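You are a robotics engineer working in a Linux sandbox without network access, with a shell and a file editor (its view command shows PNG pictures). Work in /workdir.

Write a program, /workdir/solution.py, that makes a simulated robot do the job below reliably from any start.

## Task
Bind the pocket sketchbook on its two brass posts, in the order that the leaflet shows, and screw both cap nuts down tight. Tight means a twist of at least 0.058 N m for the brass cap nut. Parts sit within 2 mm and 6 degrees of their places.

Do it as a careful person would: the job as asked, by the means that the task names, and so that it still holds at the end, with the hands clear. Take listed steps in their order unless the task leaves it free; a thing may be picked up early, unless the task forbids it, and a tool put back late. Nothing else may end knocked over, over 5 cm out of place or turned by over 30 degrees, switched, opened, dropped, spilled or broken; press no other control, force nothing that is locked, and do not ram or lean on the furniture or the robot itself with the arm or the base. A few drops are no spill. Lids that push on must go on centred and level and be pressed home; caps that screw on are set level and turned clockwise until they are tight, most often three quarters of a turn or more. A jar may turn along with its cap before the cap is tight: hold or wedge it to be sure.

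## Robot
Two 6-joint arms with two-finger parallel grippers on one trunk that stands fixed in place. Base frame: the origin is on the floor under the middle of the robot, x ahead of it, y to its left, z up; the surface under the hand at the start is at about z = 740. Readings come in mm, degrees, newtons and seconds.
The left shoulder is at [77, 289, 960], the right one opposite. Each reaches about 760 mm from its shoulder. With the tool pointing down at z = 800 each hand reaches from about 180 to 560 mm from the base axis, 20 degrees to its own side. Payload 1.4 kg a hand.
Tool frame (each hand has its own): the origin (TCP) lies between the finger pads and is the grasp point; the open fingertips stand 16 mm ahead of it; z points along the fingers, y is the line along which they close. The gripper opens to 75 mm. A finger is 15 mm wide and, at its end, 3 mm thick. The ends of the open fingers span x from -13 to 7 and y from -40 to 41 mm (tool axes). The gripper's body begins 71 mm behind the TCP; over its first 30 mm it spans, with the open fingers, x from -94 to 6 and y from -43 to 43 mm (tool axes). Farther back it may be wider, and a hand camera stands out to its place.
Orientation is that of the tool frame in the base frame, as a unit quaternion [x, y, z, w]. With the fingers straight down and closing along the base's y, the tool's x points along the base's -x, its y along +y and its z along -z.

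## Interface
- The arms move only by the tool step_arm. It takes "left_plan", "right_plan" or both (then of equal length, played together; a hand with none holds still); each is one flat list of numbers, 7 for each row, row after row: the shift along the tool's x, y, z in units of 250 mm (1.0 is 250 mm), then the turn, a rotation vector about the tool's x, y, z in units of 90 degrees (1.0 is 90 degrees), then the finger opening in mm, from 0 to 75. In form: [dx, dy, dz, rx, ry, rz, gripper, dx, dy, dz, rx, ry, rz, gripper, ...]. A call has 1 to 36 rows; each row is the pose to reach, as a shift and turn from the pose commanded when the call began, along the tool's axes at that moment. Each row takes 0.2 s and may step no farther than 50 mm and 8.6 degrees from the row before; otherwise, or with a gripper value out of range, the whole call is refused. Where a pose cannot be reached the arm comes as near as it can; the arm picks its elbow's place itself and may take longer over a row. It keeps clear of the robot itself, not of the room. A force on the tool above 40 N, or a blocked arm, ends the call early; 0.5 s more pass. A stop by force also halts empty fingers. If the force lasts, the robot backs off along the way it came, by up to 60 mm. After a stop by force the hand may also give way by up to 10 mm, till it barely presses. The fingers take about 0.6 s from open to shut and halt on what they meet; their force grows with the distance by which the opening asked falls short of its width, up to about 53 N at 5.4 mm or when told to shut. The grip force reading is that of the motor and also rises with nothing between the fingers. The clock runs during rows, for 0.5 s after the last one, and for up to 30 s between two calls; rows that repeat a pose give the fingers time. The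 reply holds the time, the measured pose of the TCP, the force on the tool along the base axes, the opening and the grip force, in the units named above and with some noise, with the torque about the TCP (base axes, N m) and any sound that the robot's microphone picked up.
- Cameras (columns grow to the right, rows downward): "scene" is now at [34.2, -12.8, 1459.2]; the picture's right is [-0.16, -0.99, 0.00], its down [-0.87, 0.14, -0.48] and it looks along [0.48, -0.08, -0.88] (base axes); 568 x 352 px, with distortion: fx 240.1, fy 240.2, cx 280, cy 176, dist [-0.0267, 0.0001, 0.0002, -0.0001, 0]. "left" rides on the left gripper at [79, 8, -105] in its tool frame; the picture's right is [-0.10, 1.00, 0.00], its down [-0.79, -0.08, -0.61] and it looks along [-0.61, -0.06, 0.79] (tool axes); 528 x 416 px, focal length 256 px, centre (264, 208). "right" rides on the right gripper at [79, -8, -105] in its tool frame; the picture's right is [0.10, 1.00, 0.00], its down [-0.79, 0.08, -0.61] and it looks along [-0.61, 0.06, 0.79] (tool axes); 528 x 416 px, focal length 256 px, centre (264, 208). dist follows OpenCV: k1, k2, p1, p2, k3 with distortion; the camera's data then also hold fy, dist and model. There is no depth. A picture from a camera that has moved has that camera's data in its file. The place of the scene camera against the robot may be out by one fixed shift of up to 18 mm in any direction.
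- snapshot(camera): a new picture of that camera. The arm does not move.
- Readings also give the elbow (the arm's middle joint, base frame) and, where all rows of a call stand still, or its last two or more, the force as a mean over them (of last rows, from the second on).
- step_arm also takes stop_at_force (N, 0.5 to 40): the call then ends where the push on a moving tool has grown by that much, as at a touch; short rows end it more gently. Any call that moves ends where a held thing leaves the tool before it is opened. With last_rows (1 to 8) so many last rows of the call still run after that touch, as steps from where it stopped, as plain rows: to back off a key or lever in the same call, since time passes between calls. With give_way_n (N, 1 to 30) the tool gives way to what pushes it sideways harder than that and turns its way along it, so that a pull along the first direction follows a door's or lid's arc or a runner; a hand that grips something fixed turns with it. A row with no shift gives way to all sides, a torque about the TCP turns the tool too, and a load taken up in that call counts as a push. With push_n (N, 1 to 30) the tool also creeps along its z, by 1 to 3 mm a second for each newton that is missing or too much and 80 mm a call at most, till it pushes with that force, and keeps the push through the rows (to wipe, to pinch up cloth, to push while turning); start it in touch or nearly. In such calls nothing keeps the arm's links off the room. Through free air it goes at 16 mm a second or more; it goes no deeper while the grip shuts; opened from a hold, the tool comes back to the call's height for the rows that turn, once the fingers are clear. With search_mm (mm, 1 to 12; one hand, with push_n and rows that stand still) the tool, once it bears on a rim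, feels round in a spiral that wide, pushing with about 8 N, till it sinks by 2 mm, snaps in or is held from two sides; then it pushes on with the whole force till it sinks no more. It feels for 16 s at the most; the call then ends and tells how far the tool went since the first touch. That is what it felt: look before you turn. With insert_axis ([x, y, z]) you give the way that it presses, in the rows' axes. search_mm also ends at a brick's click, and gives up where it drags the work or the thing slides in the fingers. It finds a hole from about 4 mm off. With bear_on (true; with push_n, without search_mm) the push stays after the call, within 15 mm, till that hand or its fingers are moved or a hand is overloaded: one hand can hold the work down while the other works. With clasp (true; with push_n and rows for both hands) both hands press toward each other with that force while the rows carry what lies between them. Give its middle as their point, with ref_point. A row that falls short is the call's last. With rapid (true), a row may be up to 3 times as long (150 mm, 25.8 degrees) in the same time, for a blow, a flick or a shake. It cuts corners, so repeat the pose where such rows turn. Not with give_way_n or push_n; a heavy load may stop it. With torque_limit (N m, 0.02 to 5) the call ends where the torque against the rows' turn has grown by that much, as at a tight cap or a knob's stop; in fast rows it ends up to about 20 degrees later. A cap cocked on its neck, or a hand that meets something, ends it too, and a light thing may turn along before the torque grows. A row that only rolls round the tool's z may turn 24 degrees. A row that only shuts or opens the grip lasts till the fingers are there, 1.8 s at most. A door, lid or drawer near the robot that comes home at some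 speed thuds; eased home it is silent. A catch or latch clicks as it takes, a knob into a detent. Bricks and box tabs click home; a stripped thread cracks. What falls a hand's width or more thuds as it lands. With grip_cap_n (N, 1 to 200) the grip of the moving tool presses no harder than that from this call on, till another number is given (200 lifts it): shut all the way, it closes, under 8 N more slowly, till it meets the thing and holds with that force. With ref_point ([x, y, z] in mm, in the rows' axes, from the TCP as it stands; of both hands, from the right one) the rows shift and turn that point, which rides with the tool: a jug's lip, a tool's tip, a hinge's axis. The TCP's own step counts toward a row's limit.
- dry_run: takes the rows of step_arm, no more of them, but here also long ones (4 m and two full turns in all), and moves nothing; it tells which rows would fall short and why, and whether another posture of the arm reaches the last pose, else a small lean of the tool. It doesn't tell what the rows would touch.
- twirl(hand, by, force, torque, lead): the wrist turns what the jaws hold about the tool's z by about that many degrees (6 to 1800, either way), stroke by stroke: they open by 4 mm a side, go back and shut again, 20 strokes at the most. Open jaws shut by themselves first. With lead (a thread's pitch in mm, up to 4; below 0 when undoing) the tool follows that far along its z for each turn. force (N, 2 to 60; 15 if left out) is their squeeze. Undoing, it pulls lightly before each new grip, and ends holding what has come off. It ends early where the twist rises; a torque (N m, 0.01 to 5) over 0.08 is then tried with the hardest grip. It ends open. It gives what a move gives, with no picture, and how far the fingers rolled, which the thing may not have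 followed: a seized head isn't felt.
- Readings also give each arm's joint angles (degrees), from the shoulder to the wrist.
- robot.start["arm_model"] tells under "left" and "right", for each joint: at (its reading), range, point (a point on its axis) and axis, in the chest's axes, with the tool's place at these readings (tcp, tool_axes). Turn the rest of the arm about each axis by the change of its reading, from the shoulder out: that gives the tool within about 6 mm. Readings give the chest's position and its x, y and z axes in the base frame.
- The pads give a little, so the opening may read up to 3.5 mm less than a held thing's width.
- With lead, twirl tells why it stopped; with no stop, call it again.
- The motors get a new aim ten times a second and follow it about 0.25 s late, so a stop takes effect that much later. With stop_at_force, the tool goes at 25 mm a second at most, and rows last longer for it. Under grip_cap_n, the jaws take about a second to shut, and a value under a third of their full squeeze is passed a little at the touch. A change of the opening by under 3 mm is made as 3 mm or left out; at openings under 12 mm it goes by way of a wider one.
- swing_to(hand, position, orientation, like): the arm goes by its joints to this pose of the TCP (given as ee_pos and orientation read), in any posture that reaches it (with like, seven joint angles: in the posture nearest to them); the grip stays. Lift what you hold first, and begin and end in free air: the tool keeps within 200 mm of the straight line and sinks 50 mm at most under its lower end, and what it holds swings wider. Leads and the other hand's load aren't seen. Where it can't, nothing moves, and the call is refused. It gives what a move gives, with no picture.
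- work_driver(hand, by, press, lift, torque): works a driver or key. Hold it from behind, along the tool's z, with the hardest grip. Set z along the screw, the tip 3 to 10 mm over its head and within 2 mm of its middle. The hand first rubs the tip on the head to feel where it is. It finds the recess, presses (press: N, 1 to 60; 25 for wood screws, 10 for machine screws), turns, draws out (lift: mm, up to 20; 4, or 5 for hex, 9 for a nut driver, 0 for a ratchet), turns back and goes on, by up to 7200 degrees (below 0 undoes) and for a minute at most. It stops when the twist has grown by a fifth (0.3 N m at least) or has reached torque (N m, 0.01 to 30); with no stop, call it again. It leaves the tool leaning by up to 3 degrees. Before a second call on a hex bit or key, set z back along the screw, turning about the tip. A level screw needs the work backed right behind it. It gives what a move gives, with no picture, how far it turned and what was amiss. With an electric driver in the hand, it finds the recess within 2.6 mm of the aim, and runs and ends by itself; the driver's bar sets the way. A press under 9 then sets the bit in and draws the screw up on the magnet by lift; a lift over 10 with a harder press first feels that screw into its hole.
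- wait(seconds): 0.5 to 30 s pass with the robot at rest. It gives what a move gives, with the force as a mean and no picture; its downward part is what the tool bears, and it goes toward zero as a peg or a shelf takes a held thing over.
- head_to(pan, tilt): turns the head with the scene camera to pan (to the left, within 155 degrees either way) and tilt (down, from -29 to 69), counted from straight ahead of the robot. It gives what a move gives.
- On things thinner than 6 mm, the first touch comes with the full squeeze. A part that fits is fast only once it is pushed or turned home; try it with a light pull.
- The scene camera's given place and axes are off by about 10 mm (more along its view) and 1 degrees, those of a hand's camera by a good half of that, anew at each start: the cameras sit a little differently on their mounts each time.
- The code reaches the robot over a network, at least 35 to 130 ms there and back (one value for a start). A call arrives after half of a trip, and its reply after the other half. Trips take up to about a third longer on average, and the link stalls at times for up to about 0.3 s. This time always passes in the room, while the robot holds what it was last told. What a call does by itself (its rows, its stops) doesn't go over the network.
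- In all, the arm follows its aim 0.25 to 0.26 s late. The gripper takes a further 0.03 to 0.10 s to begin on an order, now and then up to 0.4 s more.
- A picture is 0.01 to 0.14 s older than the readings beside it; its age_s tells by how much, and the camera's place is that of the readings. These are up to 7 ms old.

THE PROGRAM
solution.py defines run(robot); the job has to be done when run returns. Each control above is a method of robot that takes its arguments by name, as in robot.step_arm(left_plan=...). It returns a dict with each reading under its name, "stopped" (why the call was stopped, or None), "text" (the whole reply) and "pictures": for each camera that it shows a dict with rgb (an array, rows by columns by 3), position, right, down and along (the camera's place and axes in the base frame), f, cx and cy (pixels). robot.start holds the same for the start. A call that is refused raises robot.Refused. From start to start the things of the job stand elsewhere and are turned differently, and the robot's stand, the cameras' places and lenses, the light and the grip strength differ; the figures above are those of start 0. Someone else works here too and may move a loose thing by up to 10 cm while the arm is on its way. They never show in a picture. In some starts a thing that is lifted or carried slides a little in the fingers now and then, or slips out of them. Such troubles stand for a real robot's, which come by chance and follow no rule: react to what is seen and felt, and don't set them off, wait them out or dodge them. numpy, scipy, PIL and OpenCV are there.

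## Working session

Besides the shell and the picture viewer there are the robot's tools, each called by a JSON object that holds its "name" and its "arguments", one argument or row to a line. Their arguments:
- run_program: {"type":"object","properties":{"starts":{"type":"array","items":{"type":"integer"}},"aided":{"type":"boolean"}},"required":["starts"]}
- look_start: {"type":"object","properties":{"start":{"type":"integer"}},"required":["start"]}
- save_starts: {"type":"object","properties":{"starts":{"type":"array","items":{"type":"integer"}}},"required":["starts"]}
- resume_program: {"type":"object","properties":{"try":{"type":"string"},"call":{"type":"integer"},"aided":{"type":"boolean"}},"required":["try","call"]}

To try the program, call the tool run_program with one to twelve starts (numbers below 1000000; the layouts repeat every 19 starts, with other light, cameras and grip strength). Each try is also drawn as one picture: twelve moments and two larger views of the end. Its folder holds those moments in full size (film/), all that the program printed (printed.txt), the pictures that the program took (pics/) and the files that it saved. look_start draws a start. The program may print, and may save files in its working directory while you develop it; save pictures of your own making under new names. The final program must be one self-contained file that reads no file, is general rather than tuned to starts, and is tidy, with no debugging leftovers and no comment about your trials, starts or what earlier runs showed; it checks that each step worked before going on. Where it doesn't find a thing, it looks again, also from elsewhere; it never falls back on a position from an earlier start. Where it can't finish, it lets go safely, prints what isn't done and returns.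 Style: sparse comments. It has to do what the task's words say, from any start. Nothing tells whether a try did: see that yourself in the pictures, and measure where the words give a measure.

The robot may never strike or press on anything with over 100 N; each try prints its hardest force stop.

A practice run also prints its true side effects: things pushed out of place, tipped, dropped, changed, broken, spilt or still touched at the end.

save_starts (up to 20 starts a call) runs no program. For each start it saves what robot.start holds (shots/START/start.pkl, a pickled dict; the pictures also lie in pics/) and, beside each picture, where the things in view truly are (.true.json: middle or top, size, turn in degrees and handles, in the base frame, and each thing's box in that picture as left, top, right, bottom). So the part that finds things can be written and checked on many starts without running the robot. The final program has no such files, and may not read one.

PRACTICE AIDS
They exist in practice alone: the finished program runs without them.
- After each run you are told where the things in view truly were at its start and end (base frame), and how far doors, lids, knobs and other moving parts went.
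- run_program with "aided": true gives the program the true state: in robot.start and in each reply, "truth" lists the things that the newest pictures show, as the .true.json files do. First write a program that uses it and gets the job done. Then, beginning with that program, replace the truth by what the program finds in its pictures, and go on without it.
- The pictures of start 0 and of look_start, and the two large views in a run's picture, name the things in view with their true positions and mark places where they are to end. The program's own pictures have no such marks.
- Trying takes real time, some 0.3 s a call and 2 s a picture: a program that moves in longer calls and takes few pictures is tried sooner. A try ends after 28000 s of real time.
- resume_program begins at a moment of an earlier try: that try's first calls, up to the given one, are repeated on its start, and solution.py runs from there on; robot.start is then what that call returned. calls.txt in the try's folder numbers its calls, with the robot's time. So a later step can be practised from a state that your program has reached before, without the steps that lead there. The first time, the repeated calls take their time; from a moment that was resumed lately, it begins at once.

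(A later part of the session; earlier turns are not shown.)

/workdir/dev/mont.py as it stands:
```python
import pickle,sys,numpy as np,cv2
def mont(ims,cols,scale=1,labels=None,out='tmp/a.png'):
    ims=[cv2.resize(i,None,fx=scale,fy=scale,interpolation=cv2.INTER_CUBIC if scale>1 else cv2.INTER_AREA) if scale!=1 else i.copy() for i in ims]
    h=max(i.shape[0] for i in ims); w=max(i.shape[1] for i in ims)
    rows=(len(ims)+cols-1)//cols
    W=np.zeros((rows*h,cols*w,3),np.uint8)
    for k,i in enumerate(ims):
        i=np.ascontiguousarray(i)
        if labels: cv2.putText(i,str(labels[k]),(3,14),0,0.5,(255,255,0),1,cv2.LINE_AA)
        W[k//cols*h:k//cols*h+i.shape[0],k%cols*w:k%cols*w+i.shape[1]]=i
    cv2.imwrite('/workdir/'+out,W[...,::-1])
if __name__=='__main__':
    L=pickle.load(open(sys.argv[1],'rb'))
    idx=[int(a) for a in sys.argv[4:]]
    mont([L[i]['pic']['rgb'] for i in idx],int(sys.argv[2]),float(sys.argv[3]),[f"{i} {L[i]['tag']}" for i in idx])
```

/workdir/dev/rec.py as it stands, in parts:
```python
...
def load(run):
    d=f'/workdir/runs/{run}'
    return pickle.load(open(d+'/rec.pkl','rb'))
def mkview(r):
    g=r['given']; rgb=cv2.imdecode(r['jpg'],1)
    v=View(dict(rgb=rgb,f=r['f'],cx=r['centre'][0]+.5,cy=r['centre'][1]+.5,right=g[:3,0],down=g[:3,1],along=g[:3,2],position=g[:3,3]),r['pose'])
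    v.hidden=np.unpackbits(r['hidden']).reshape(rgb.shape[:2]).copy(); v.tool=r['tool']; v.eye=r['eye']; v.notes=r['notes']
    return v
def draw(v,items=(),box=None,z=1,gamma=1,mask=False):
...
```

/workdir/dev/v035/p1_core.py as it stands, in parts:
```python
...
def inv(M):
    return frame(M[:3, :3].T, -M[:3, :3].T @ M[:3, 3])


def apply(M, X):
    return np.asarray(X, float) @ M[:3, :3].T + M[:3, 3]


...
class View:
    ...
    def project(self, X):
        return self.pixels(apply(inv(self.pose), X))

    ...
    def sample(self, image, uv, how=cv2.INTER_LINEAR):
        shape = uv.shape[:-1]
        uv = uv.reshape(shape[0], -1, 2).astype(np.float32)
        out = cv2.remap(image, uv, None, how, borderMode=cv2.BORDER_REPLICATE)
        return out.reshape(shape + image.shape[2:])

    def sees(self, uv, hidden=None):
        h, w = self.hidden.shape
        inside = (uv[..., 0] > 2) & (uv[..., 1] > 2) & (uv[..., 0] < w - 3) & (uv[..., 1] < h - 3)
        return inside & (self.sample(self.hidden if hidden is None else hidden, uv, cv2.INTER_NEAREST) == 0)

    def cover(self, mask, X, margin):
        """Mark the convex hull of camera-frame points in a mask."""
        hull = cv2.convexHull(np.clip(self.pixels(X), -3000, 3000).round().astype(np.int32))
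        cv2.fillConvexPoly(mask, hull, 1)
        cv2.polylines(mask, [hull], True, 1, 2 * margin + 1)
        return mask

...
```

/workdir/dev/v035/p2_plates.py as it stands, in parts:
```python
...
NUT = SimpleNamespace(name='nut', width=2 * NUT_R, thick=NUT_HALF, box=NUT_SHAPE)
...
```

{"name": "run_program", "arguments": {
  "starts": [32,27,31,34,35,38,44,29,22,20,23,26],
  "aided": true
}}

```text
start 32: the program ran to its end; ended at 719 s after 387 calls; force stops 0; side effects: none; picture: runs/037_start32/film.png
truly, at the start (base frame, mm): sketchbook back middle [455.0, -66.0, 762.0], turned 16.0 degrees; black page block middle [531.0, -365.0, 759.0], turned 0.0 degrees; orange divider middle [532.0, 301.0, 756.0], turned 12.0 degrees; kraft page block middle [509.0, 383.0, 759.0], turned 12.0 degrees; pink divider middle [536.0, -280.0, 756.0], turned 0.0 degrees; white page block middle [534.0, -195.0, 759.0], turned 180.0 degrees; painted cover middle [545.0, 217.0, 757.0], turned 12.0 degrees; brass cap nut middle [406.0, 164.0, 752.0], turned -98.0 degrees; pages board middle [502.0, -280.0, 747.0], turned -90.0 degrees; cover board middle [499.0, 294.0, 747.0], turned -78.0 degrees
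truly, at the end (base frame, mm): sketchbook back middle [420.0, 18.0, 762.0], turned 10.0 degrees; black page block middle [419.0, 17.0, 748.0], turned 11.0 degrees; orange divider middle [424.0, 19.0, 753.0], turned 11.0 degrees; kraft page block middle [418.0, 19.0, 759.0], turned 11.0 degrees; pink divider middle [424.0, 18.0, 764.0], turned 11.0 degrees; white page block middle [419.0, 16.0, 769.0], turned 9.0 degrees; painted cover middle [420.0, 18.0, 775.0], turned 11.0 degrees; brass cap nut middle [349.0, 22.0, 788.0], turned 131.0 degrees; brass cap nut middle [356.0, -11.0, 788.0], turned 74.0 degrees; pages board middle [502.0, -280.0, 747.0], turned -90.0 degrees; cover board middle [499.0, 294.0, 747.0], turned -78.0 degrees
Not done: 2 of the 2 nuts not tight.

start 27: the program ran to its end; ended at 702 s after 364 calls; force stops 0; side effects: none; picture: runs/037_start27/film.png
truly, at the start (base frame, mm): sketchbook back middle [524.0, 37.0, 762.0], turned 24.0 degrees; black page block middle [531.0, -365.0, 759.0], turned 0.0 degrees; orange divider middle [521.0, 306.0, 756.0], turned -2.0 degrees; kraft page block middle [518.0, 391.0, 759.0], turned -2.0 degrees; pink divider middle [536.0, -280.0, 756.0], turned 0.0 degrees; white page block middle [534.0, -195.0, 759.0], turned -180.0 degrees; painted cover middle [514.0, 221.0, 757.0], turned -2.0 degrees; brass cap nut middle [408.0, 250.0, 752.0], turned -15.0 degrees; brass cap nut middle [535.0, -474.0, 746.0], turned 126.0 degrees; cover board middle [487.0, 307.0, 747.0], turned -92.0 degrees; pages board middle [502.0, -280.0, 747.0], turned -90.0 degrees
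truly, at the end (base frame, mm): sketchbook back middle [421.0, 32.0, 762.0], turned 10.0 degrees; black page block middle [420.0, 32.0, 748.0], turned 10.0 degrees; orange divider middle [425.0, 33.0, 753.0], turned 10.0 degrees; kraft page block middle [420.0, 31.0, 759.0], turned 9.0 degrees; pink divider middle [425.0, 31.0, 764.0], turned 9.0 degrees; white page block middle [420.0, 30.0, 769.0], turned 9.0 degrees; painted cover middle [422.0, 30.0, 775.0], turned 9.0 degrees; brass cap nut middle [350.0, 37.0, 788.0], turned -153.0 degrees; brass cap nut middle [356.0, 3.0, 788.0], turned -94.0 degrees; cover board middle [487.0, 307.0, 747.0], turned -92.0 degrees; pages board middle [502.0, -280.0, 747.0], turned -90.0 degrees
Not done: 2 of the 2 nuts not tight.

start 31: the program ran to its end; ended at 711 s after 388 calls; force stops 0; side effects: none; picture: runs/037_start31/film.png
truly, at the start (base frame, mm): sketchbook back middle [565.0, -42.0, 762.0], turned 144.0 degrees; black page block middle [581.0, -415.0, 759.0], turned 0.0 degrees; orange divider middle [563.0, 255.0, 756.0], turned -2.0 degrees; kraft page block middle [562.0, 340.0, 759.0], turned -2.0 degrees; pink divider middle [586.0, -330.0, 756.0], turned 0.0 degrees; white page block middle [584.0, -245.0, 759.0], turned 180.0 degrees; painted cover middle [556.0, 170.0, 757.0], turned -2.0 degrees; brass cap nut middle [396.0, 213.0, 752.0], turned 97.0 degrees; brass cap nut middle [522.0, -176.0, 746.0], turned 169.0 degrees; cover board middle [529.0, 257.0, 747.0], turned -92.0 degrees; pages board middle [552.0, -330.0, 747.0], turned -90.0 degrees
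truly, at the end (base frame, mm): sketchbook back middle [427.0, 11.0, 762.0], turned 13.0 degrees; black page block middle [425.0, 10.0, 748.0], turned 13.0 degrees; orange divider middle [431.0, 11.0, 753.0], turned 13.0 degrees; kraft page block middle [425.0, 10.0, 759.0], turned 13.0 degrees; pink divider middle [431.0, 12.0, 764.0], turned 13.0 degrees; white page block middle [425.0, 11.0, 769.0], turned 13.0 degrees; painted cover middle [427.0, 10.0, 775.0], turned 13.0 degrees; brass cap nut middle [356.0, 12.0, 788.0], turned -41.0 degrees; brass cap nut middle [372.0, -38.0, 748.0], turned 11.0 degrees; cover board middle [529.0, 257.0, 747.0], turned -92.0 degrees; pages board middle [552.0, -330.0, 747.0], turned -90.0 degrees
Not done: 2 of the 2 nuts not tight.

start 34: the program ran to its end; ended at 673 s after 358 calls; force stops 0; side effects: none; picture: runs/037_start34/film.png
truly, at the start (base frame, mm): sketchbook back middle [503.0, -104.0, 762.0], turned 46.0 degrees; black page block middle [531.0, -465.0, 759.0], turned 0.0 degrees; orange divider middle [536.0, 187.0, 756.0], turned -9.0 degrees; kraft page block middle [544.0, 272.0, 759.0], turned -9.0 degrees; pink divider middle [536.0, -380.0, 756.0], turned 0.0 degrees; white page block middle [534.0, -295.0, 759.0], turned 180.0 degrees; painted cover middle [518.0, 104.0, 757.0], turned -9.0 degrees; brass cap nut middle [427.0, 307.0, 752.0], turned 88.0 degrees; brass cap nut middle [552.0, -232.0, 746.0], turned -48.0 degrees; pages board middle [502.0, -380.0, 747.0], turned -90.0 degrees; cover board middle [502.0, 192.0, 747.0], turned -99.0 degrees
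truly, at the end (base frame, mm): sketchbook back middle [415.0, -1.0, 762.0], turned 8.0 degrees; black page block middle [414.0, -2.0, 748.0], turned 8.0 degrees; orange divider middle [419.0, 0.0, 753.0], turned 8.0 degrees; kraft page block middle [414.0, 0.0, 759.0], turned 8.0 degrees; pink divider middle [419.0, -1.0, 764.0], turned 8.0 degrees; white page block middle [414.0, -3.0, 769.0], turned 7.0 degrees; painted cover middle [414.0, -2.0, 775.0], turned 8.0 degrees; brass cap nut middle [359.0, 4.0, 785.0], turned -94.0 degrees; brass cap nut middle [351.0, -36.0, 787.0], turned -99.0 degrees; pages board middle [502.0, -380.0, 747.0], turned -90.0 degrees; cover board middle [502.0, 192.0, 747.0], turned -99.0 degrees
Not done: 2 of the 2 nuts not tight.

start 35: the program ran to its end; ended at 651 s after 356 calls; force stops 0; side effects: none; picture: runs/037_start35/film.png
truly, at the start (base frame, mm): sketchbook back middle [548.0, -117.0, 762.0], turned 131.0 degrees; black page block middle [531.0, -465.0, 759.0], turned 0.0 degrees; orange divider middle [550.0, 184.0, 756.0], turned 2.0 degrees; kraft page block middle [543.0, 269.0, 759.0], turned 2.0 degrees; pink divider middle [536.0, -380.0, 756.0], turned 0.0 degrees; white page block middle [534.0, -295.0, 759.0], turned 180.0 degrees; painted cover middle [549.0, 99.0, 757.0], turned 2.0 degrees; brass cap nut middle [393.0, 141.0, 752.0], turned -39.0 degrees; brass cap nut middle [529.0, -222.0, 746.0], turned 89.0 degrees; cover board middle [516.0, 184.0, 747.0], turned -88.0 degrees; pages board middle [502.0, -380.0, 747.0], turned -90.0 degrees
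truly, at the end (base frame, mm): sketchbook back middle [436.0, -11.0, 762.0], turned 9.0 degrees; black page block middle [434.0, -11.0, 748.0], turned 9.0 degrees; orange divider middle [440.0, -11.0, 753.0], turned 9.0 degrees; kraft page block middle [434.0, -12.0, 759.0], turned 8.0 degrees; pink divider middle [440.0, -12.0, 764.0], turned 8.0 degrees; white page block middle [434.0, -12.0, 769.0], turned 9.0 degrees; painted cover middle [436.0, -13.0, 775.0], turned 8.0 degrees; brass cap nut middle [365.0, -5.0, 788.0], turned -157.0 degrees; brass cap nut middle [370.0, -38.0, 788.0], turned 67.0 degrees; pages board middle [502.0, -380.0, 747.0], turned -90.0 degrees; cover board middle [517.0, 184.0, 747.0], turned -89.0 degrees
Not done: 2 of the 2 nuts not tight.

start 38: the program ran to its end; ended at 839 s after 433 calls; force stops 0; side effects: none; picture: runs/037_start38/film.png
truly, at the start (base frame, mm): sketchbook back middle [506.0, -27.0, 762.0], turned 121.0 degrees; black page block middle [481.0, -415.0, 759.0], turned 0.0 degrees; orange divider middle [495.0, 270.0, 756.0], turned 2.0 degrees; kraft page block middle [487.0, 354.0, 759.0], turned 2.0 degrees; pink divider middle [486.0, -330.0, 756.0], turned 0.0 degrees; white page block middle [484.0, -245.0, 759.0], turned 180.0 degrees; painted cover middle [494.0, 185.0, 757.0], turned 2.0 degrees; brass cap nut middle [300.0, 167.0, 748.0], turned -88.0 degrees; brass cap nut middle [372.0, -216.0, 752.0], turned -91.0 degrees; cover board middle [461.0, 269.0, 747.0], turned -88.0 degrees; pages board middle [452.0, -330.0, 747.0], turned -90.0 degrees
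truly, at the end (base frame, mm): sketchbook back middle [413.0, 14.0, 762.0], turned 12.0 degrees; black page block middle [412.0, 13.0, 748.0], turned 12.0 degrees; orange divider middle [417.0, 14.0, 753.0], turned 11.0 degrees; kraft page block middle [412.0, 13.0, 759.0], turned 12.0 degrees; pink divider middle [418.0, 16.0, 764.0], turned 12.0 degrees; white page block middle [412.0, 14.0, 769.0], turned 12.0 degrees; painted cover middle [413.0, 14.0, 775.0], turned 12.0 degrees; brass cap nut middle [342.0, 16.0, 788.0], turned -169.0 degrees; brass cap nut middle [349.0, -17.0, 788.0], turned -51.0 degrees; pages board middle [452.0, -330.0, 747.0], turned -90.0 degrees; cover board middle [461.0, 269.0, 747.0], turned -88.0 degrees
Taking a new look, as the left arm was stopped: stopped in row 7 (left hand): the held thing left the tool; the commanded pose is now the measured one.
Not done: 2 of the 2 nuts not tight.

start 44: the program ran to its end; ended at 774 s after 416 calls; force stops 0; side effects: none; picture: runs/037_start44/film.png
truly, at the start (base frame, mm): sketchbook back middle [530.0, 15.0, 762.0], turned -122.0 degrees; black page block middle [531.0, -365.0, 759.0], turned 0.0 degrees; orange divider middle [511.0, 292.0, 756.0], turned 0.0 degrees; kraft page block middle [506.0, 377.0, 759.0], turned 0.0 degrees; pink divider middle [536.0, -280.0, 756.0], turned 0.0 degrees; white page block middle [534.0, -195.0, 759.0], turned -180.0 degrees; painted cover middle [506.0, 207.0, 757.0], turned 0.0 degrees; brass cap nut middle [397.0, 342.0, 752.0], turned 98.0 degrees; brass cap nut middle [414.0, -148.0, 749.0], turned 148.0 degrees; cover board middle [477.0, 293.0, 747.0], turned -90.0 degrees; pages board middle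 [502.0, -280.0, 747.0], turned -90.0 degrees
truly, at the end (base frame, mm): sketchbook back middle [412.0, 23.0, 762.0], turned 12.0 degrees; black page block middle [410.0, 22.0, 748.0], turned 12.0 degrees; orange divider middle [416.0, 22.0, 753.0], turned 10.0 degrees; kraft page block middle [411.0, 21.0, 759.0], turned 11.0 degrees; pink divider middle [416.0, 22.0, 764.0], turned 11.0 degrees; white page block middle [411.0, 21.0, 769.0], turned 11.0 degrees; painted cover middle [412.0, 22.0, 775.0], turned 11.0 degrees; brass cap nut middle [341.0, 26.0, 788.0], turned -59.0 degrees; brass cap nut middle [348.0, -8.0, 788.0], turned 96.0 degrees; cover board middle [477.0, 292.0, 747.0], turned -90.0 degrees; pages board middle [502.0, -280.0, 747.0], turned -90.0 degrees
Not done: 2 of the 2 nuts not tight.

start 29: the program ran to its end; ended at 1308 s after 684 calls; force stops 0; side effects: none; picture: runs/037_start29/film.png
truly, at the start (base frame, mm): sketchbook back middle [366.0, 22.0, 762.0], turned -31.0 degrees; black page block middle [381.0, -365.0, 759.0], turned 0.0 degrees; orange divider middle [417.0, 282.0, 756.0], turned -2.0 degrees; kraft page block middle [415.0, 367.0, 759.0], turned -2.0 degrees; pink divider middle [386.0, -280.0, 756.0], turned 0.0 degrees; white page block middle [384.0, -195.0, 759.0], turned -180.0 degrees; painted cover middle [409.0, 197.0, 757.0], turned -2.0 degrees; brass cap nut middle [225.0, 266.0, 749.0], turned 144.0 degrees; brass cap nut middle [256.0, -357.0, 752.0], turned -33.0 degrees; cover board middle [383.0, 284.0, 747.0], turned -92.0 degrees; pages board middle [352.0, -280.0, 747.0], turned -90.0 degrees; binding leaflet middle [682.0, 26.0, 873.0], turned -98.0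 degrees
truly, at the end (base frame, mm): sketchbook back middle [413.0, 5.0, 762.0], turned 9.0 degrees; black page block middle [411.0, 4.0, 748.0], turned 9.0 degrees; orange divider middle [417.0, 6.0, 753.0], turned 8.0 degrees; kraft page block middle [412.0, 4.0, 759.0], turned 8.0 degrees; pink divider middle [417.0, 5.0, 764.0], turned 8.0 degrees; white page block middle [412.0, 4.0, 769.0], turned 8.0 degrees; painted cover middle [413.0, 4.0, 775.0], turned 8.0 degrees; brass cap nut middle [207.0, 169.0, 746.0], turned 151.0 degrees; brass cap nut middle [354.0, -27.0, 787.0], turned 57.0 degrees; pages board middle [352.0, -280.0, 747.0], turned -90.0 degrees; cover board middle [383.0, 284.0, 747.0], turned -92.0 degrees
Taking a new look, as the nut cannot be reached.
Taking a new look, as the nut cannot be reached.
Taking a new look, as the nut cannot be reached.
Taking a new look, as the nut cannot be reached.
Taking a new look, as the nut cannot be reached.
Taking a new look, as the nut cannot be reached.
Taking a new look, as the nut cannot be reached.
Taking a new look, as the nut cannot be reached.
Taking a new look, as the nut cannot be reached.
Taking a new look, as the nut cannot be reached.
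Taking a new look, as the nut cannot be reached.
Taking a new look, as the nut cannot be reached.
Not done: 2 of the 2 nuts not tight.

start 22: the program ran to its end; ended at 621 s after 349 calls; force stops 0; side effects: none; picture: runs/037_start22/film.png
truly, at the start (base frame, mm): sketchbook back middle [354.0, 16.0, 762.0], turned -97.0 degrees; black page block middle [381.0, -415.0, 759.0], turned 0.0 degrees; orange divider middle [410.0, 274.0, 756.0], turned -3.0 degrees; kraft page block middle [409.0, 359.0, 759.0], turned -3.0 degrees; pink divider middle [386.0, -330.0, 756.0], turned 0.0 degrees; white page block middle [384.0, -245.0, 759.0], turned 180.0 degrees; painted cover middle [401.0, 189.0, 757.0], turned -3.0 degrees; brass cap nut middle [225.0, 163.0, 752.0], turned 101.0 degrees; brass cap nut middle [245.0, -250.0, 752.0], turned -121.0 degrees; pages board middle [352.0, -330.0, 747.0], turned -90.0 degrees; cover board middle [376.0, 275.0, 747.0], turned -93.0 degrees; binding leaflet middle [681.0, 42.0, 873.0], turned -86.0 degrees
truly, at the end (base frame, mm): sketchbook back middle [409.0, 13.0, 762.0], turned 10.0 degrees; black page block middle [408.0, 12.0, 748.0], turned 10.0 degrees; orange divider middle [413.0, 14.0, 753.0], turned 10.0 degrees; kraft page block middle [408.0, 13.0, 759.0], turned 10.0 degrees; pink divider middle [413.0, 14.0, 764.0], turned 10.0 degrees; white page block middle [408.0, 13.0, 769.0], turned 10.0 degrees; painted cover middle [409.0, 13.0, 775.0], turned 10.0 degrees; brass cap nut middle [338.0, 18.0, 788.0], turned 8.0 degrees; brass cap nut middle [344.0, -15.0, 788.0], turned -148.0 degrees; pages board middle [352.0, -330.0, 747.0], turned -90.0 degrees;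 cover board middle [376.0, 275.0, 747.0], turned -93.0 degrees
Not done: 2 of the 2 nuts not tight.

start 20: the program ran to its end; ended at 713 s after 386 calls; force stops 0; side effects: none; picture: runs/037_start20/film.png
truly, at the start (base frame, mm): sketchbook back middle [520.0, -113.0, 762.0], turned 154.0 degrees; black page block middle [481.0, -465.0, 759.0], turned 0.0 degrees; orange divider middle [498.0, 201.0, 756.0], turned 5.0 degrees; kraft page block middle [485.0, 285.0, 759.0], turned 5.0 degrees; pink divider middle [486.0, -380.0, 756.0], turned 0.0 degrees; white page block middle [484.0, -295.0, 759.0], turned 180.0 degrees; painted cover middle [502.0, 116.0, 757.0], turned 5.0 degrees; brass cap nut middle [296.0, 160.0, 746.0], turned -167.0 degrees; brass cap nut middle [403.0, -242.0, 746.0], turned -95.0 degrees; pages board middle [452.0, -380.0, 747.0], turned -90.0 degrees; cover board middle [464.0, 198.0, 747.0], turned -85.0 degrees; binding leaflet middle [749.0, -48.0, 873.0], turned -89.0 degrees
truly, at the end (base frame, mm): sketchbook back middle [414.0, 2.0, 762.0], turned 11.0 degrees; black page block middle [412.0, 0.0, 748.0], turned 10.0 degrees; orange divider middle [418.0, 0.0, 753.0], turned 10.0 degrees; kraft page block middle [412.0, 0.0, 759.0], turned 10.0 degrees; pink divider middle [417.0, 1.0, 764.0], turned 10.0 degrees; white page block middle [413.0, -1.0, 769.0], turned 9.0 degrees; painted cover middle [414.0, 0.0, 775.0], turned 10.0 degrees; brass cap nut middle [343.0, 5.0, 788.0], turned 29.0 degrees; brass cap nut middle [349.0, -28.0, 788.0], turned -110.0 degrees; pages board middle [452.0, -380.0, 747.0], turned -90.0 degrees; cover board middle [464.0, 198.0, 747.0],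 turned -85.0 degrees
Not done: 2 of the 2 nuts not tight.

start 23: the program ran to its end; ended at 692 s after 366 calls; force stops 0; side effects: none; picture: runs/037_start23/film.png
truly, at the start (base frame, mm): sketchbook back middle [476.0, 36.0, 762.0], turned 174.0 degrees; black page block middle [431.0, -365.0, 759.0], turned 0.0 degrees; orange divider middle [452.0, 285.0, 756.0], turned 8.0 degrees; kraft page block middle [435.0, 368.0, 759.0], turned 8.0 degrees; pink divider middle [436.0, -280.0, 756.0], turned 0.0 degrees; white page block middle [434.0, -195.0, 759.0], turned -180.0 degrees; painted cover middle [459.0, 200.0, 757.0], turned 8.0 degrees; brass cap nut middle [311.0, 159.0, 752.0], turned -22.0 degrees; brass cap nut middle [318.0, -376.0, 752.0], turned -60.0 degrees; pages board middle [402.0, -280.0, 747.0], turned -90.0 degrees; cover board middle [418.0, 280.0, 747.0], turned -82.0 degrees
truly, at the end (base frame, mm): sketchbook back middle [417.0, 14.0, 762.0], turned 8.0 degrees; black page block middle [415.0, 13.0, 748.0], turned 8.0 degrees; orange divider middle [421.0, 14.0, 753.0], turned 8.0 degrees; kraft page block middle [415.0, 13.0, 759.0], turned 8.0 degrees; pink divider middle [421.0, 14.0, 764.0], turned 8.0 degrees; white page block middle [415.0, 13.0, 769.0], turned 8.0 degrees; painted cover middle [417.0, 13.0, 775.0], turned 8.0 degrees; brass cap nut middle [346.0, 20.0, 788.0], turned -145.0 degrees; brass cap nut middle [351.0, -13.0, 788.0], turned 11.0 degrees; pages board middle [402.0, -280.0, 747.0], turned -90.0 degrees; cover board middle [418.0, 280.0, 747.0], turned -82.0 degrees
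Not done: 2 of the 2 nuts not tight.

start 26: the program ran to its end; ended at 662 s after 349 calls; force stops 0; side effects: none; picture: runs/037_start26/film.png
truly, at the start (base frame, mm): sketchbook back middle [484.0, 19.0, 762.0], turned -40.0 degrees; black page block middle [431.0, -365.0, 759.0], turned 0.0 degrees; orange divider middle [425.0, 306.0, 756.0], turned -5.0 degrees; kraft page block middle [427.0, 391.0, 759.0], turned -5.0 degrees; pink divider middle [436.0, -280.0, 756.0], turned 0.0 degrees; white page block middle [434.0, -195.0, 759.0], turned -180.0 degrees; painted cover middle [414.0, 222.0, 757.0], turned -5.0 degrees; brass cap nut middle [310.0, 209.0, 752.0], turned -125.0 degrees; brass cap nut middle [296.0, -283.0, 752.0], turned 34.0 degrees; pages board middle [402.0, -280.0, 747.0], turned -90.0 degrees; cover board middle [391.0, 309.0, 747.0], turned -95.0 degrees
truly, at the end (base frame, mm): sketchbook back middle [410.0, 18.0, 762.0], turned 13.0 degrees; black page block middle [408.0, 18.0, 748.0], turned 13.0 degrees; orange divider middle [413.0, 18.0, 753.0], turned 12.0 degrees; kraft page block middle [408.0, 17.0, 759.0], turned 12.0 degrees; pink divider middle [413.0, 19.0, 764.0], turned 12.0 degrees; white page block middle [408.0, 18.0, 769.0], turned 13.0 degrees; painted cover middle [409.0, 17.0, 775.0], turned 12.0 degrees; brass cap nut middle [338.0, 20.0, 788.0], turned 98.0 degrees; brass cap nut middle [348.0, -21.0, 787.0], turned 70.0 degrees; cover board middle [391.0, 309.0, 747.0], turned -95.0 degrees; pages board middle [402.0, -280.0, 747.0], turned -90.0 degrees
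Not done: 2 of the 2 nuts not tight.
```

```bash
cd /workdir; for r in runs/037_*; do echo "== $(basename $r)"; grep -B3 ' pull ' $r/log.txt | grep -E ' pull | track ' | sed 's/  */ /g; s/\[ /[/g' | awk '/track/{e=$0; sub(/.*E \[/,"",e); split(e,a," "); E=a[1]","a[2]","a[3]} /pull/{s=$0; sub(/.*pull /,"",s); sub(/\[\(.*/,"",s); printf "%s E=%s %s\n",$1,E,s}'; done
```

```text
== 037_start20
p103 E=0.07,0.6,1.08 1.1 345 7.46 [-0.2 -1.1 10.53] [40 40 40 41 41 41 41 41 40 39 36 33 31 30 32] 
p109 E=-1.02,0.06,-1. 0.1 345 7.68 [0.4 1.4 6.79] [15 12 9 8 11 16 21 26 30 34 38 41 43 45 46] 
p128 E=-0.36,-1.25,-1.16 -0.0 837 7.91 [-2. 2.3 5.23] [10 8 7 9 12 16 18 21 24 26 28 30 31 33 34] 
== 037_start22
p94 E=0.3,0.5,-0.6 1.1 278 9.46 [-0.3 -0.6 10.94] [29 29 29 29 30 31 32 33 33 32 30 26 21 17 20] 
p99 E=-0.02,0.23,-2.62 0.2 305 6.2 [-0.3 -0.9 7.51] [13 11 8 6 5 7 10 13 17 21 26 30 34 36 38] 
p116 E=0.75,0.02,-0.38 0.9 766 8.74 [0.9 0.3 12.05] [58 54 50 46 41 37 33 29 26 22 20 18 19 21 24] 
p121 E=-0.21,-0.06,-2.41 -0.0 703 8.18 [-1.8 3. 5.13] [12 8 4 5 8 11 14 17 20 22 25 26 28 30 31] 
== 037_start23
p96 E=1.21,-0.15,-0.92 0.8 759 9.36 [0.7 -0.2 11.85] [43 39 36 32 29 25 21 18 15 12 11 11 12 14 17] 
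p102 E=0.72,0.3,-2.64 -0.1 672 8.39 [-1.9 2. 6.33] [14 13 14 16 18 21 24 26 29 31 33 34 36 37 39] 
p121 E=0.68,-0.3,-0.25 0.1 206 8.1 [2. -0.9 7.09] [20 15 10 8 13 21 32 41 49 55 60 64 66 66 65] 
== 037_start26
p94 E=0.17,-0.41,-0.59 0.7 761 8.1 [-0.7 1.3 8.68] [29 26 24 21 18 15 13 10 9 8 9 10 11 13 15] 
p101 E=-0.52,0.19,-2.45 -0.0 757 6.83 [-0.4 2.7 6.98] [12 10 9 10 12 15 17 20 22 25 27 29 31 32 34] 
p121 E=-0.27,-0.36,-2.53 0.2 272 10.0 [0.6 0.3 10.82] [39 37 35 34 33 33 33 34 34 34 35 36 39 41 41] 
== 037_start27
p93 E=1.11,0.6,-0.7 0.7 762 9.06 [0.4 -0.3 10.39] [33 30 27 25 23 21 19 18 18 18 18 18 19 20 22] 
p100 E=0.32,-0.55,-2.61 -0.0 728 9.8 [-2.4 2.6 5.94] [11 9 9 10 12 15 18 21 24 26 28 30 31 33 34] 
p119 E=-0.04,0.14,0.47 1.0 223 9.81 [1.6 0. 8.83] [47 45 44 43 42 42 43 43 43 42 39 33 27 30 35] 
p125 E=-0.12,0.56,-1.32 0.2 239 3.3 [0. 0. 3.68] [11 10 8 7 7 7 9 12 14 17 20 22 25 28 30] 
== 037_start29
p107 E=0.13,-0.27,0.83 0.3 357 9.32 [0.2 -0.2 10.22] [24 22 20 19 18 18 19 20 20 21 23 24 25 27 27] 
== 037_start31
p105 E=-0.05,-0.41,-0.45 0.9 807 8.73 [0.8 -0.7 11.12] [37 34 32 29 27 24 22 20 19 18 18 17 17 18 19] 
p110 E=-0.31,0.34,-2.35 -0.0 753 7.9 [-1.7 1.6 5.83] [13 11 10 10 12 15 18 21 24 27 29 31 33 35 36] 
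p126 E=-0.08,-0.79,0.46 -0.1 221 8.23 [0.3 -1.1 10.45] [34 34 34 34 35 35 36 36 37 39 40 40 39 38 35] 
== 037_start32
p109 E=0.52,0.85,-0.14 0.9 767 8.21 [0.5 0.1 10.91] [43 40 37 33 30 27 24 21 19 17 17 17 17 18 21] 
p115 E=0.16,0.23,-2.22 -0.0 717 9.69 [-3.4 2.5 4.28] [16 12 10 10 13 16 19 22 24 26 28 29 31 32 32] 
p133 E=0.3,-0.95,0.55 0.1 307 3.41 [-0.1 -0.2 4.43] [19 17 16 15 16 18 21 24 27 30 33 35 38 40 42] 
== 037_start34
p106 E=0.22,0.15,-1.34 0.3 699 8.45 [-0.2 0.2 9.77] [38 37 35 34 34 33 34 34 35 37 38 39 41 41 42] 
p124 E=-0.48,-0.16,-0.24 -0.2 262 12.07 [0.5 -0.1 13.32] [34 36 36 37 38 40 42 45 47 50 51 50 46 44 43] 
== 037_start35
p94 E=0.22,0.01,-1.41 0.7 818 7.06 [-1. 0.7 6.82] [34 30 27 23 20 17 14 12 11 11 11 12 15 17 20] 
p99 E=0.28,-0.27,-2.63 0.1 776 5.32 [-1.7 1.9 1.84] [11 8 6 5 6 8 11 13 16 18 20 22 24 26 28] 
p116 E=-0.05,-0.34,-0.48 0.9 290 11.66 [0.9 0.4 11.37] [48 46 44 41 38 36 34 32 31 29 28 26 26 32 39] 
p121 E=0.53,-0.39,-2.36 -0.2 296 3.28 [-0.5 -0.4 4.7] [15 15 16 17 17 18 18 19 20 22 23 25 26 28 30] 
== 037_start38
p113 E=1.69,-0.68,1.07 0.1 293 6.39 [0.8 -0.6 6.87] [12 10 9 8 9 14 19 24 29 34 38 42 45 48 50] 
p136 E=-1.09,-0.39,-0.21 0.9 789 12.22 [1.4 0.2 12.57] [49 47 45 42 40 37 34 31 27 24 21 21 21 25 30] 
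p142 E=-0.22,0.16,-2.45 0.2 655 1.37 [-1.4 -1.1 4.65] [23 23 23 23 23 23 23 23 23 23 23 23 23 24 24] 
== 037_start44
p103 E=-0.32,0.25,0.02 1.0 289 10.58 [-0.1 -0.3 11.97] [51 51 50 50 51 51 51 51 52 50 45 37 28 30 37] 
p109 E=0.25,0.17,-2.26 0.2 233 6.02 [0. -1.7 7.85] [14 13 12 11 11 12 15 18 22 25 28 30 33 35 37] 
p127 E=0.84,0.44,-0.52 0.8 736 8.64 [1.2 -1.2 11.52] [48 44 40 36 32 29 26 23 21 20 19 20 21 22 24] 
p134 E=-0.07,0.25,-2.45 -0.0 723 9.87 [-2.9 1.3 6.35] [16 14 13 14 17 21 24 27 30 33 35 37 39 40 41] 
```

```bash
cd /workdir; cat > dev/t_pull.py <<'EOF'
import sys; sys.path.insert(0,'/workdir/dev')
from rec import *
FALSE={('26',121),('29',107),('31',126),('34',106),('34',124)}
ims=[];lab=[]
for d in sorted(glob.glob('/workdir/runs/037_*')):
    run=os.path.basename(d)
    L=[l for l in open(d+'/log.txt') if ' pull ' in l]
    R=load(run)
    for l in L:
        n=int(l.split()[0][1:]); lag=float(l.split()[3])
        a,b=mkview(R[n-1]),mkview(R[n])
        k=[k for t,k in a.notes if t=='pull'][-1]
        hidden=a.cover(a.hidden.copy(),apply(k['held'],NUT.box),3)
        uv=a.project(k['X']); uv=uv[a.sees(uv,hidden)]
        A,B=(cv2.GaussianBlur(v.log,(0,0),1.2) for v in (a,b))
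        A2,B2=(I-cv2.GaussianBlur(I,(0,0),6) for I in (A,B))
        def ncc(A,B,r):
            p=a.sample(A,uv); p=p-p.mean(0); out=[]
            for dx in range(-r,r+1):
                for dy in range(-r,r+1):
                    q=b.sample(B,uv+(dx,dy)); q=q-q.mean(0); out.append((p*q).sum()/np.sqrt((p*p).sum()*(q*q).sum()))
            return max(out)
        bad=(run[-2:],n) in FALSE
        kind='FALSE' if bad else 'loose' if lag>.65 else 'fast'
        print(kind,run,n,len(uv),'rise %.1f'%(b.pose-a.pose)[2,3],np.round([ncc(A,B,0),ncc(A,B,2),ncc(A2,B2,0),ncc(A2,B2,1),ncc(A2,B2,2)],2))
        if bad or (run[-2:],n)==('38',142):
            ims+= [draw(a,[(inv(a.pose),k['X'][::7])],(170,90,370,290),2,.8),draw(b,[],(170,90,370,290),2,.8)]; lab+=[f'{run[-2:]} {n-1}',n]
mont(ims,4,1,lab)
EOF
python3 dev/t_pull.py | sort
```

```text
FALSE 037_start26 121 349 rise 11.3 [0.81 0.89 0.33 0.35 0.39]
FALSE 037_start29 107 397 rise 10.7 [0.84 0.91 0.38 0.46 0.52]
FALSE 037_start31 126 283 rise 11.0 [0.75 0.87 0.24 0.48 0.61]
FALSE 037_start34 106 699 rise 9.8 [0.65 0.77 0.09 0.18 0.3 ]
FALSE 037_start34 124 310 rise 13.3 [0.45 0.61 0.21 0.27 0.34]
fast 037_start20 109 411 rise 6.7 [0.99 1.   0.95 0.97 0.97]
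fast 037_start20 128 844 rise 5.0 [1.   1.   0.98 0.98 0.98]
fast 037_start22 121 703 rise 4.8 [1.   1.   0.99 0.99 0.99]
fast 037_start22 99 364 rise 8.0 [0.97 0.99 0.86 0.97 0.97]
fast 037_start23 102 672 rise 6.1 [1.   1.   0.98 0.98 0.98]
fast 037_start23 121 283 rise 7.2 [0.99 0.99 0.96 0.96 0.96]
fast 037_start26 101 759 rise 7.0 [0.99 0.99 0.96 0.96 0.96]
fast 037_start27 100 728 rise 5.4 [0.99 0.99 0.96 0.96 0.96]
fast 037_start27 125 271 rise 4.0 [0.99 0.99 0.96 0.96 0.96]
fast 037_start31 110 753 rise 5.6 [0.98 0.99 0.94 0.95 0.95]
fast 037_start32 115 717 rise 3.5 [0.99 0.99 0.97 0.97 0.97]
fast 037_start32 133 334 rise 4.7 [0.96 0.97 0.92 0.96 0.96]
fast 037_start35 121 324 rise 5.1 [0.99 0.99 0.98 0.98 0.98]
fast 037_start35 99 778 rise 1.4 [1.   1.   0.99 0.99 0.99]
fast 037_start38 113 340 rise 7.4 [0.99 0.99 0.94 0.96 0.96]
fast 037_start38 142 664 rise 5.6 [0.98 0.98 0.91 0.91 0.91]
fast 037_start44 109 307 rise 8.5 [0.98 0.98 0.91 0.92 0.92]
fast 037_start44 134 723 rise 5.4 [0.99 0.99 0.95 0.95 0.95]
loose 037_start20 103 412 rise 10.9 [0.81 0.86 0.29 0.31 0.39]
loose 037_start22 116 766 rise 11.9 [0.7  0.79 0.   0.05 0.13]
loose 037_start22 94 338 rise 11.4 [0.71 0.76 0.09 0.17 0.22]
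loose 037_start23 96 759 rise 11.8 [ 0.64  0.76 -0.04  0.06  0.17]
loose 037_start26 94 764 rise 8.6 [0.83 0.91 0.34 0.47 0.62]
loose 037_start27 119 264 rise 8.6 [ 0.42  0.61 -0.11 -0.03  0.07]
loose 037_start27 93 762 rise 10.3 [0.68 0.81 0.14 0.24 0.33]
loose 037_start31 105 807 rise 11.1 [0.78 0.9  0.36 0.58 0.68]
loose 037_start32 109 767 rise 10.8 [0.55 0.7  0.16 0.24 0.34]
loose 037_start35 116 344 rise 11.3 [0.42 0.62 0.21 0.28 0.35]
loose 037_start35 94 818 rise 6.7 [0.85 0.93 0.51 0.66 0.77]
loose 037_start38 136 789 rise 12.5 [ 0.47  0.55 -0.02 -0.01  0.01]
loose 037_start44 103 315 rise 12.6 [ 0.55  0.6  -0.04 -0.01  0.  ]
loose 037_start44 127 738 rise 11.7 [0.71 0.83 0.08 0.2  0.34]
```

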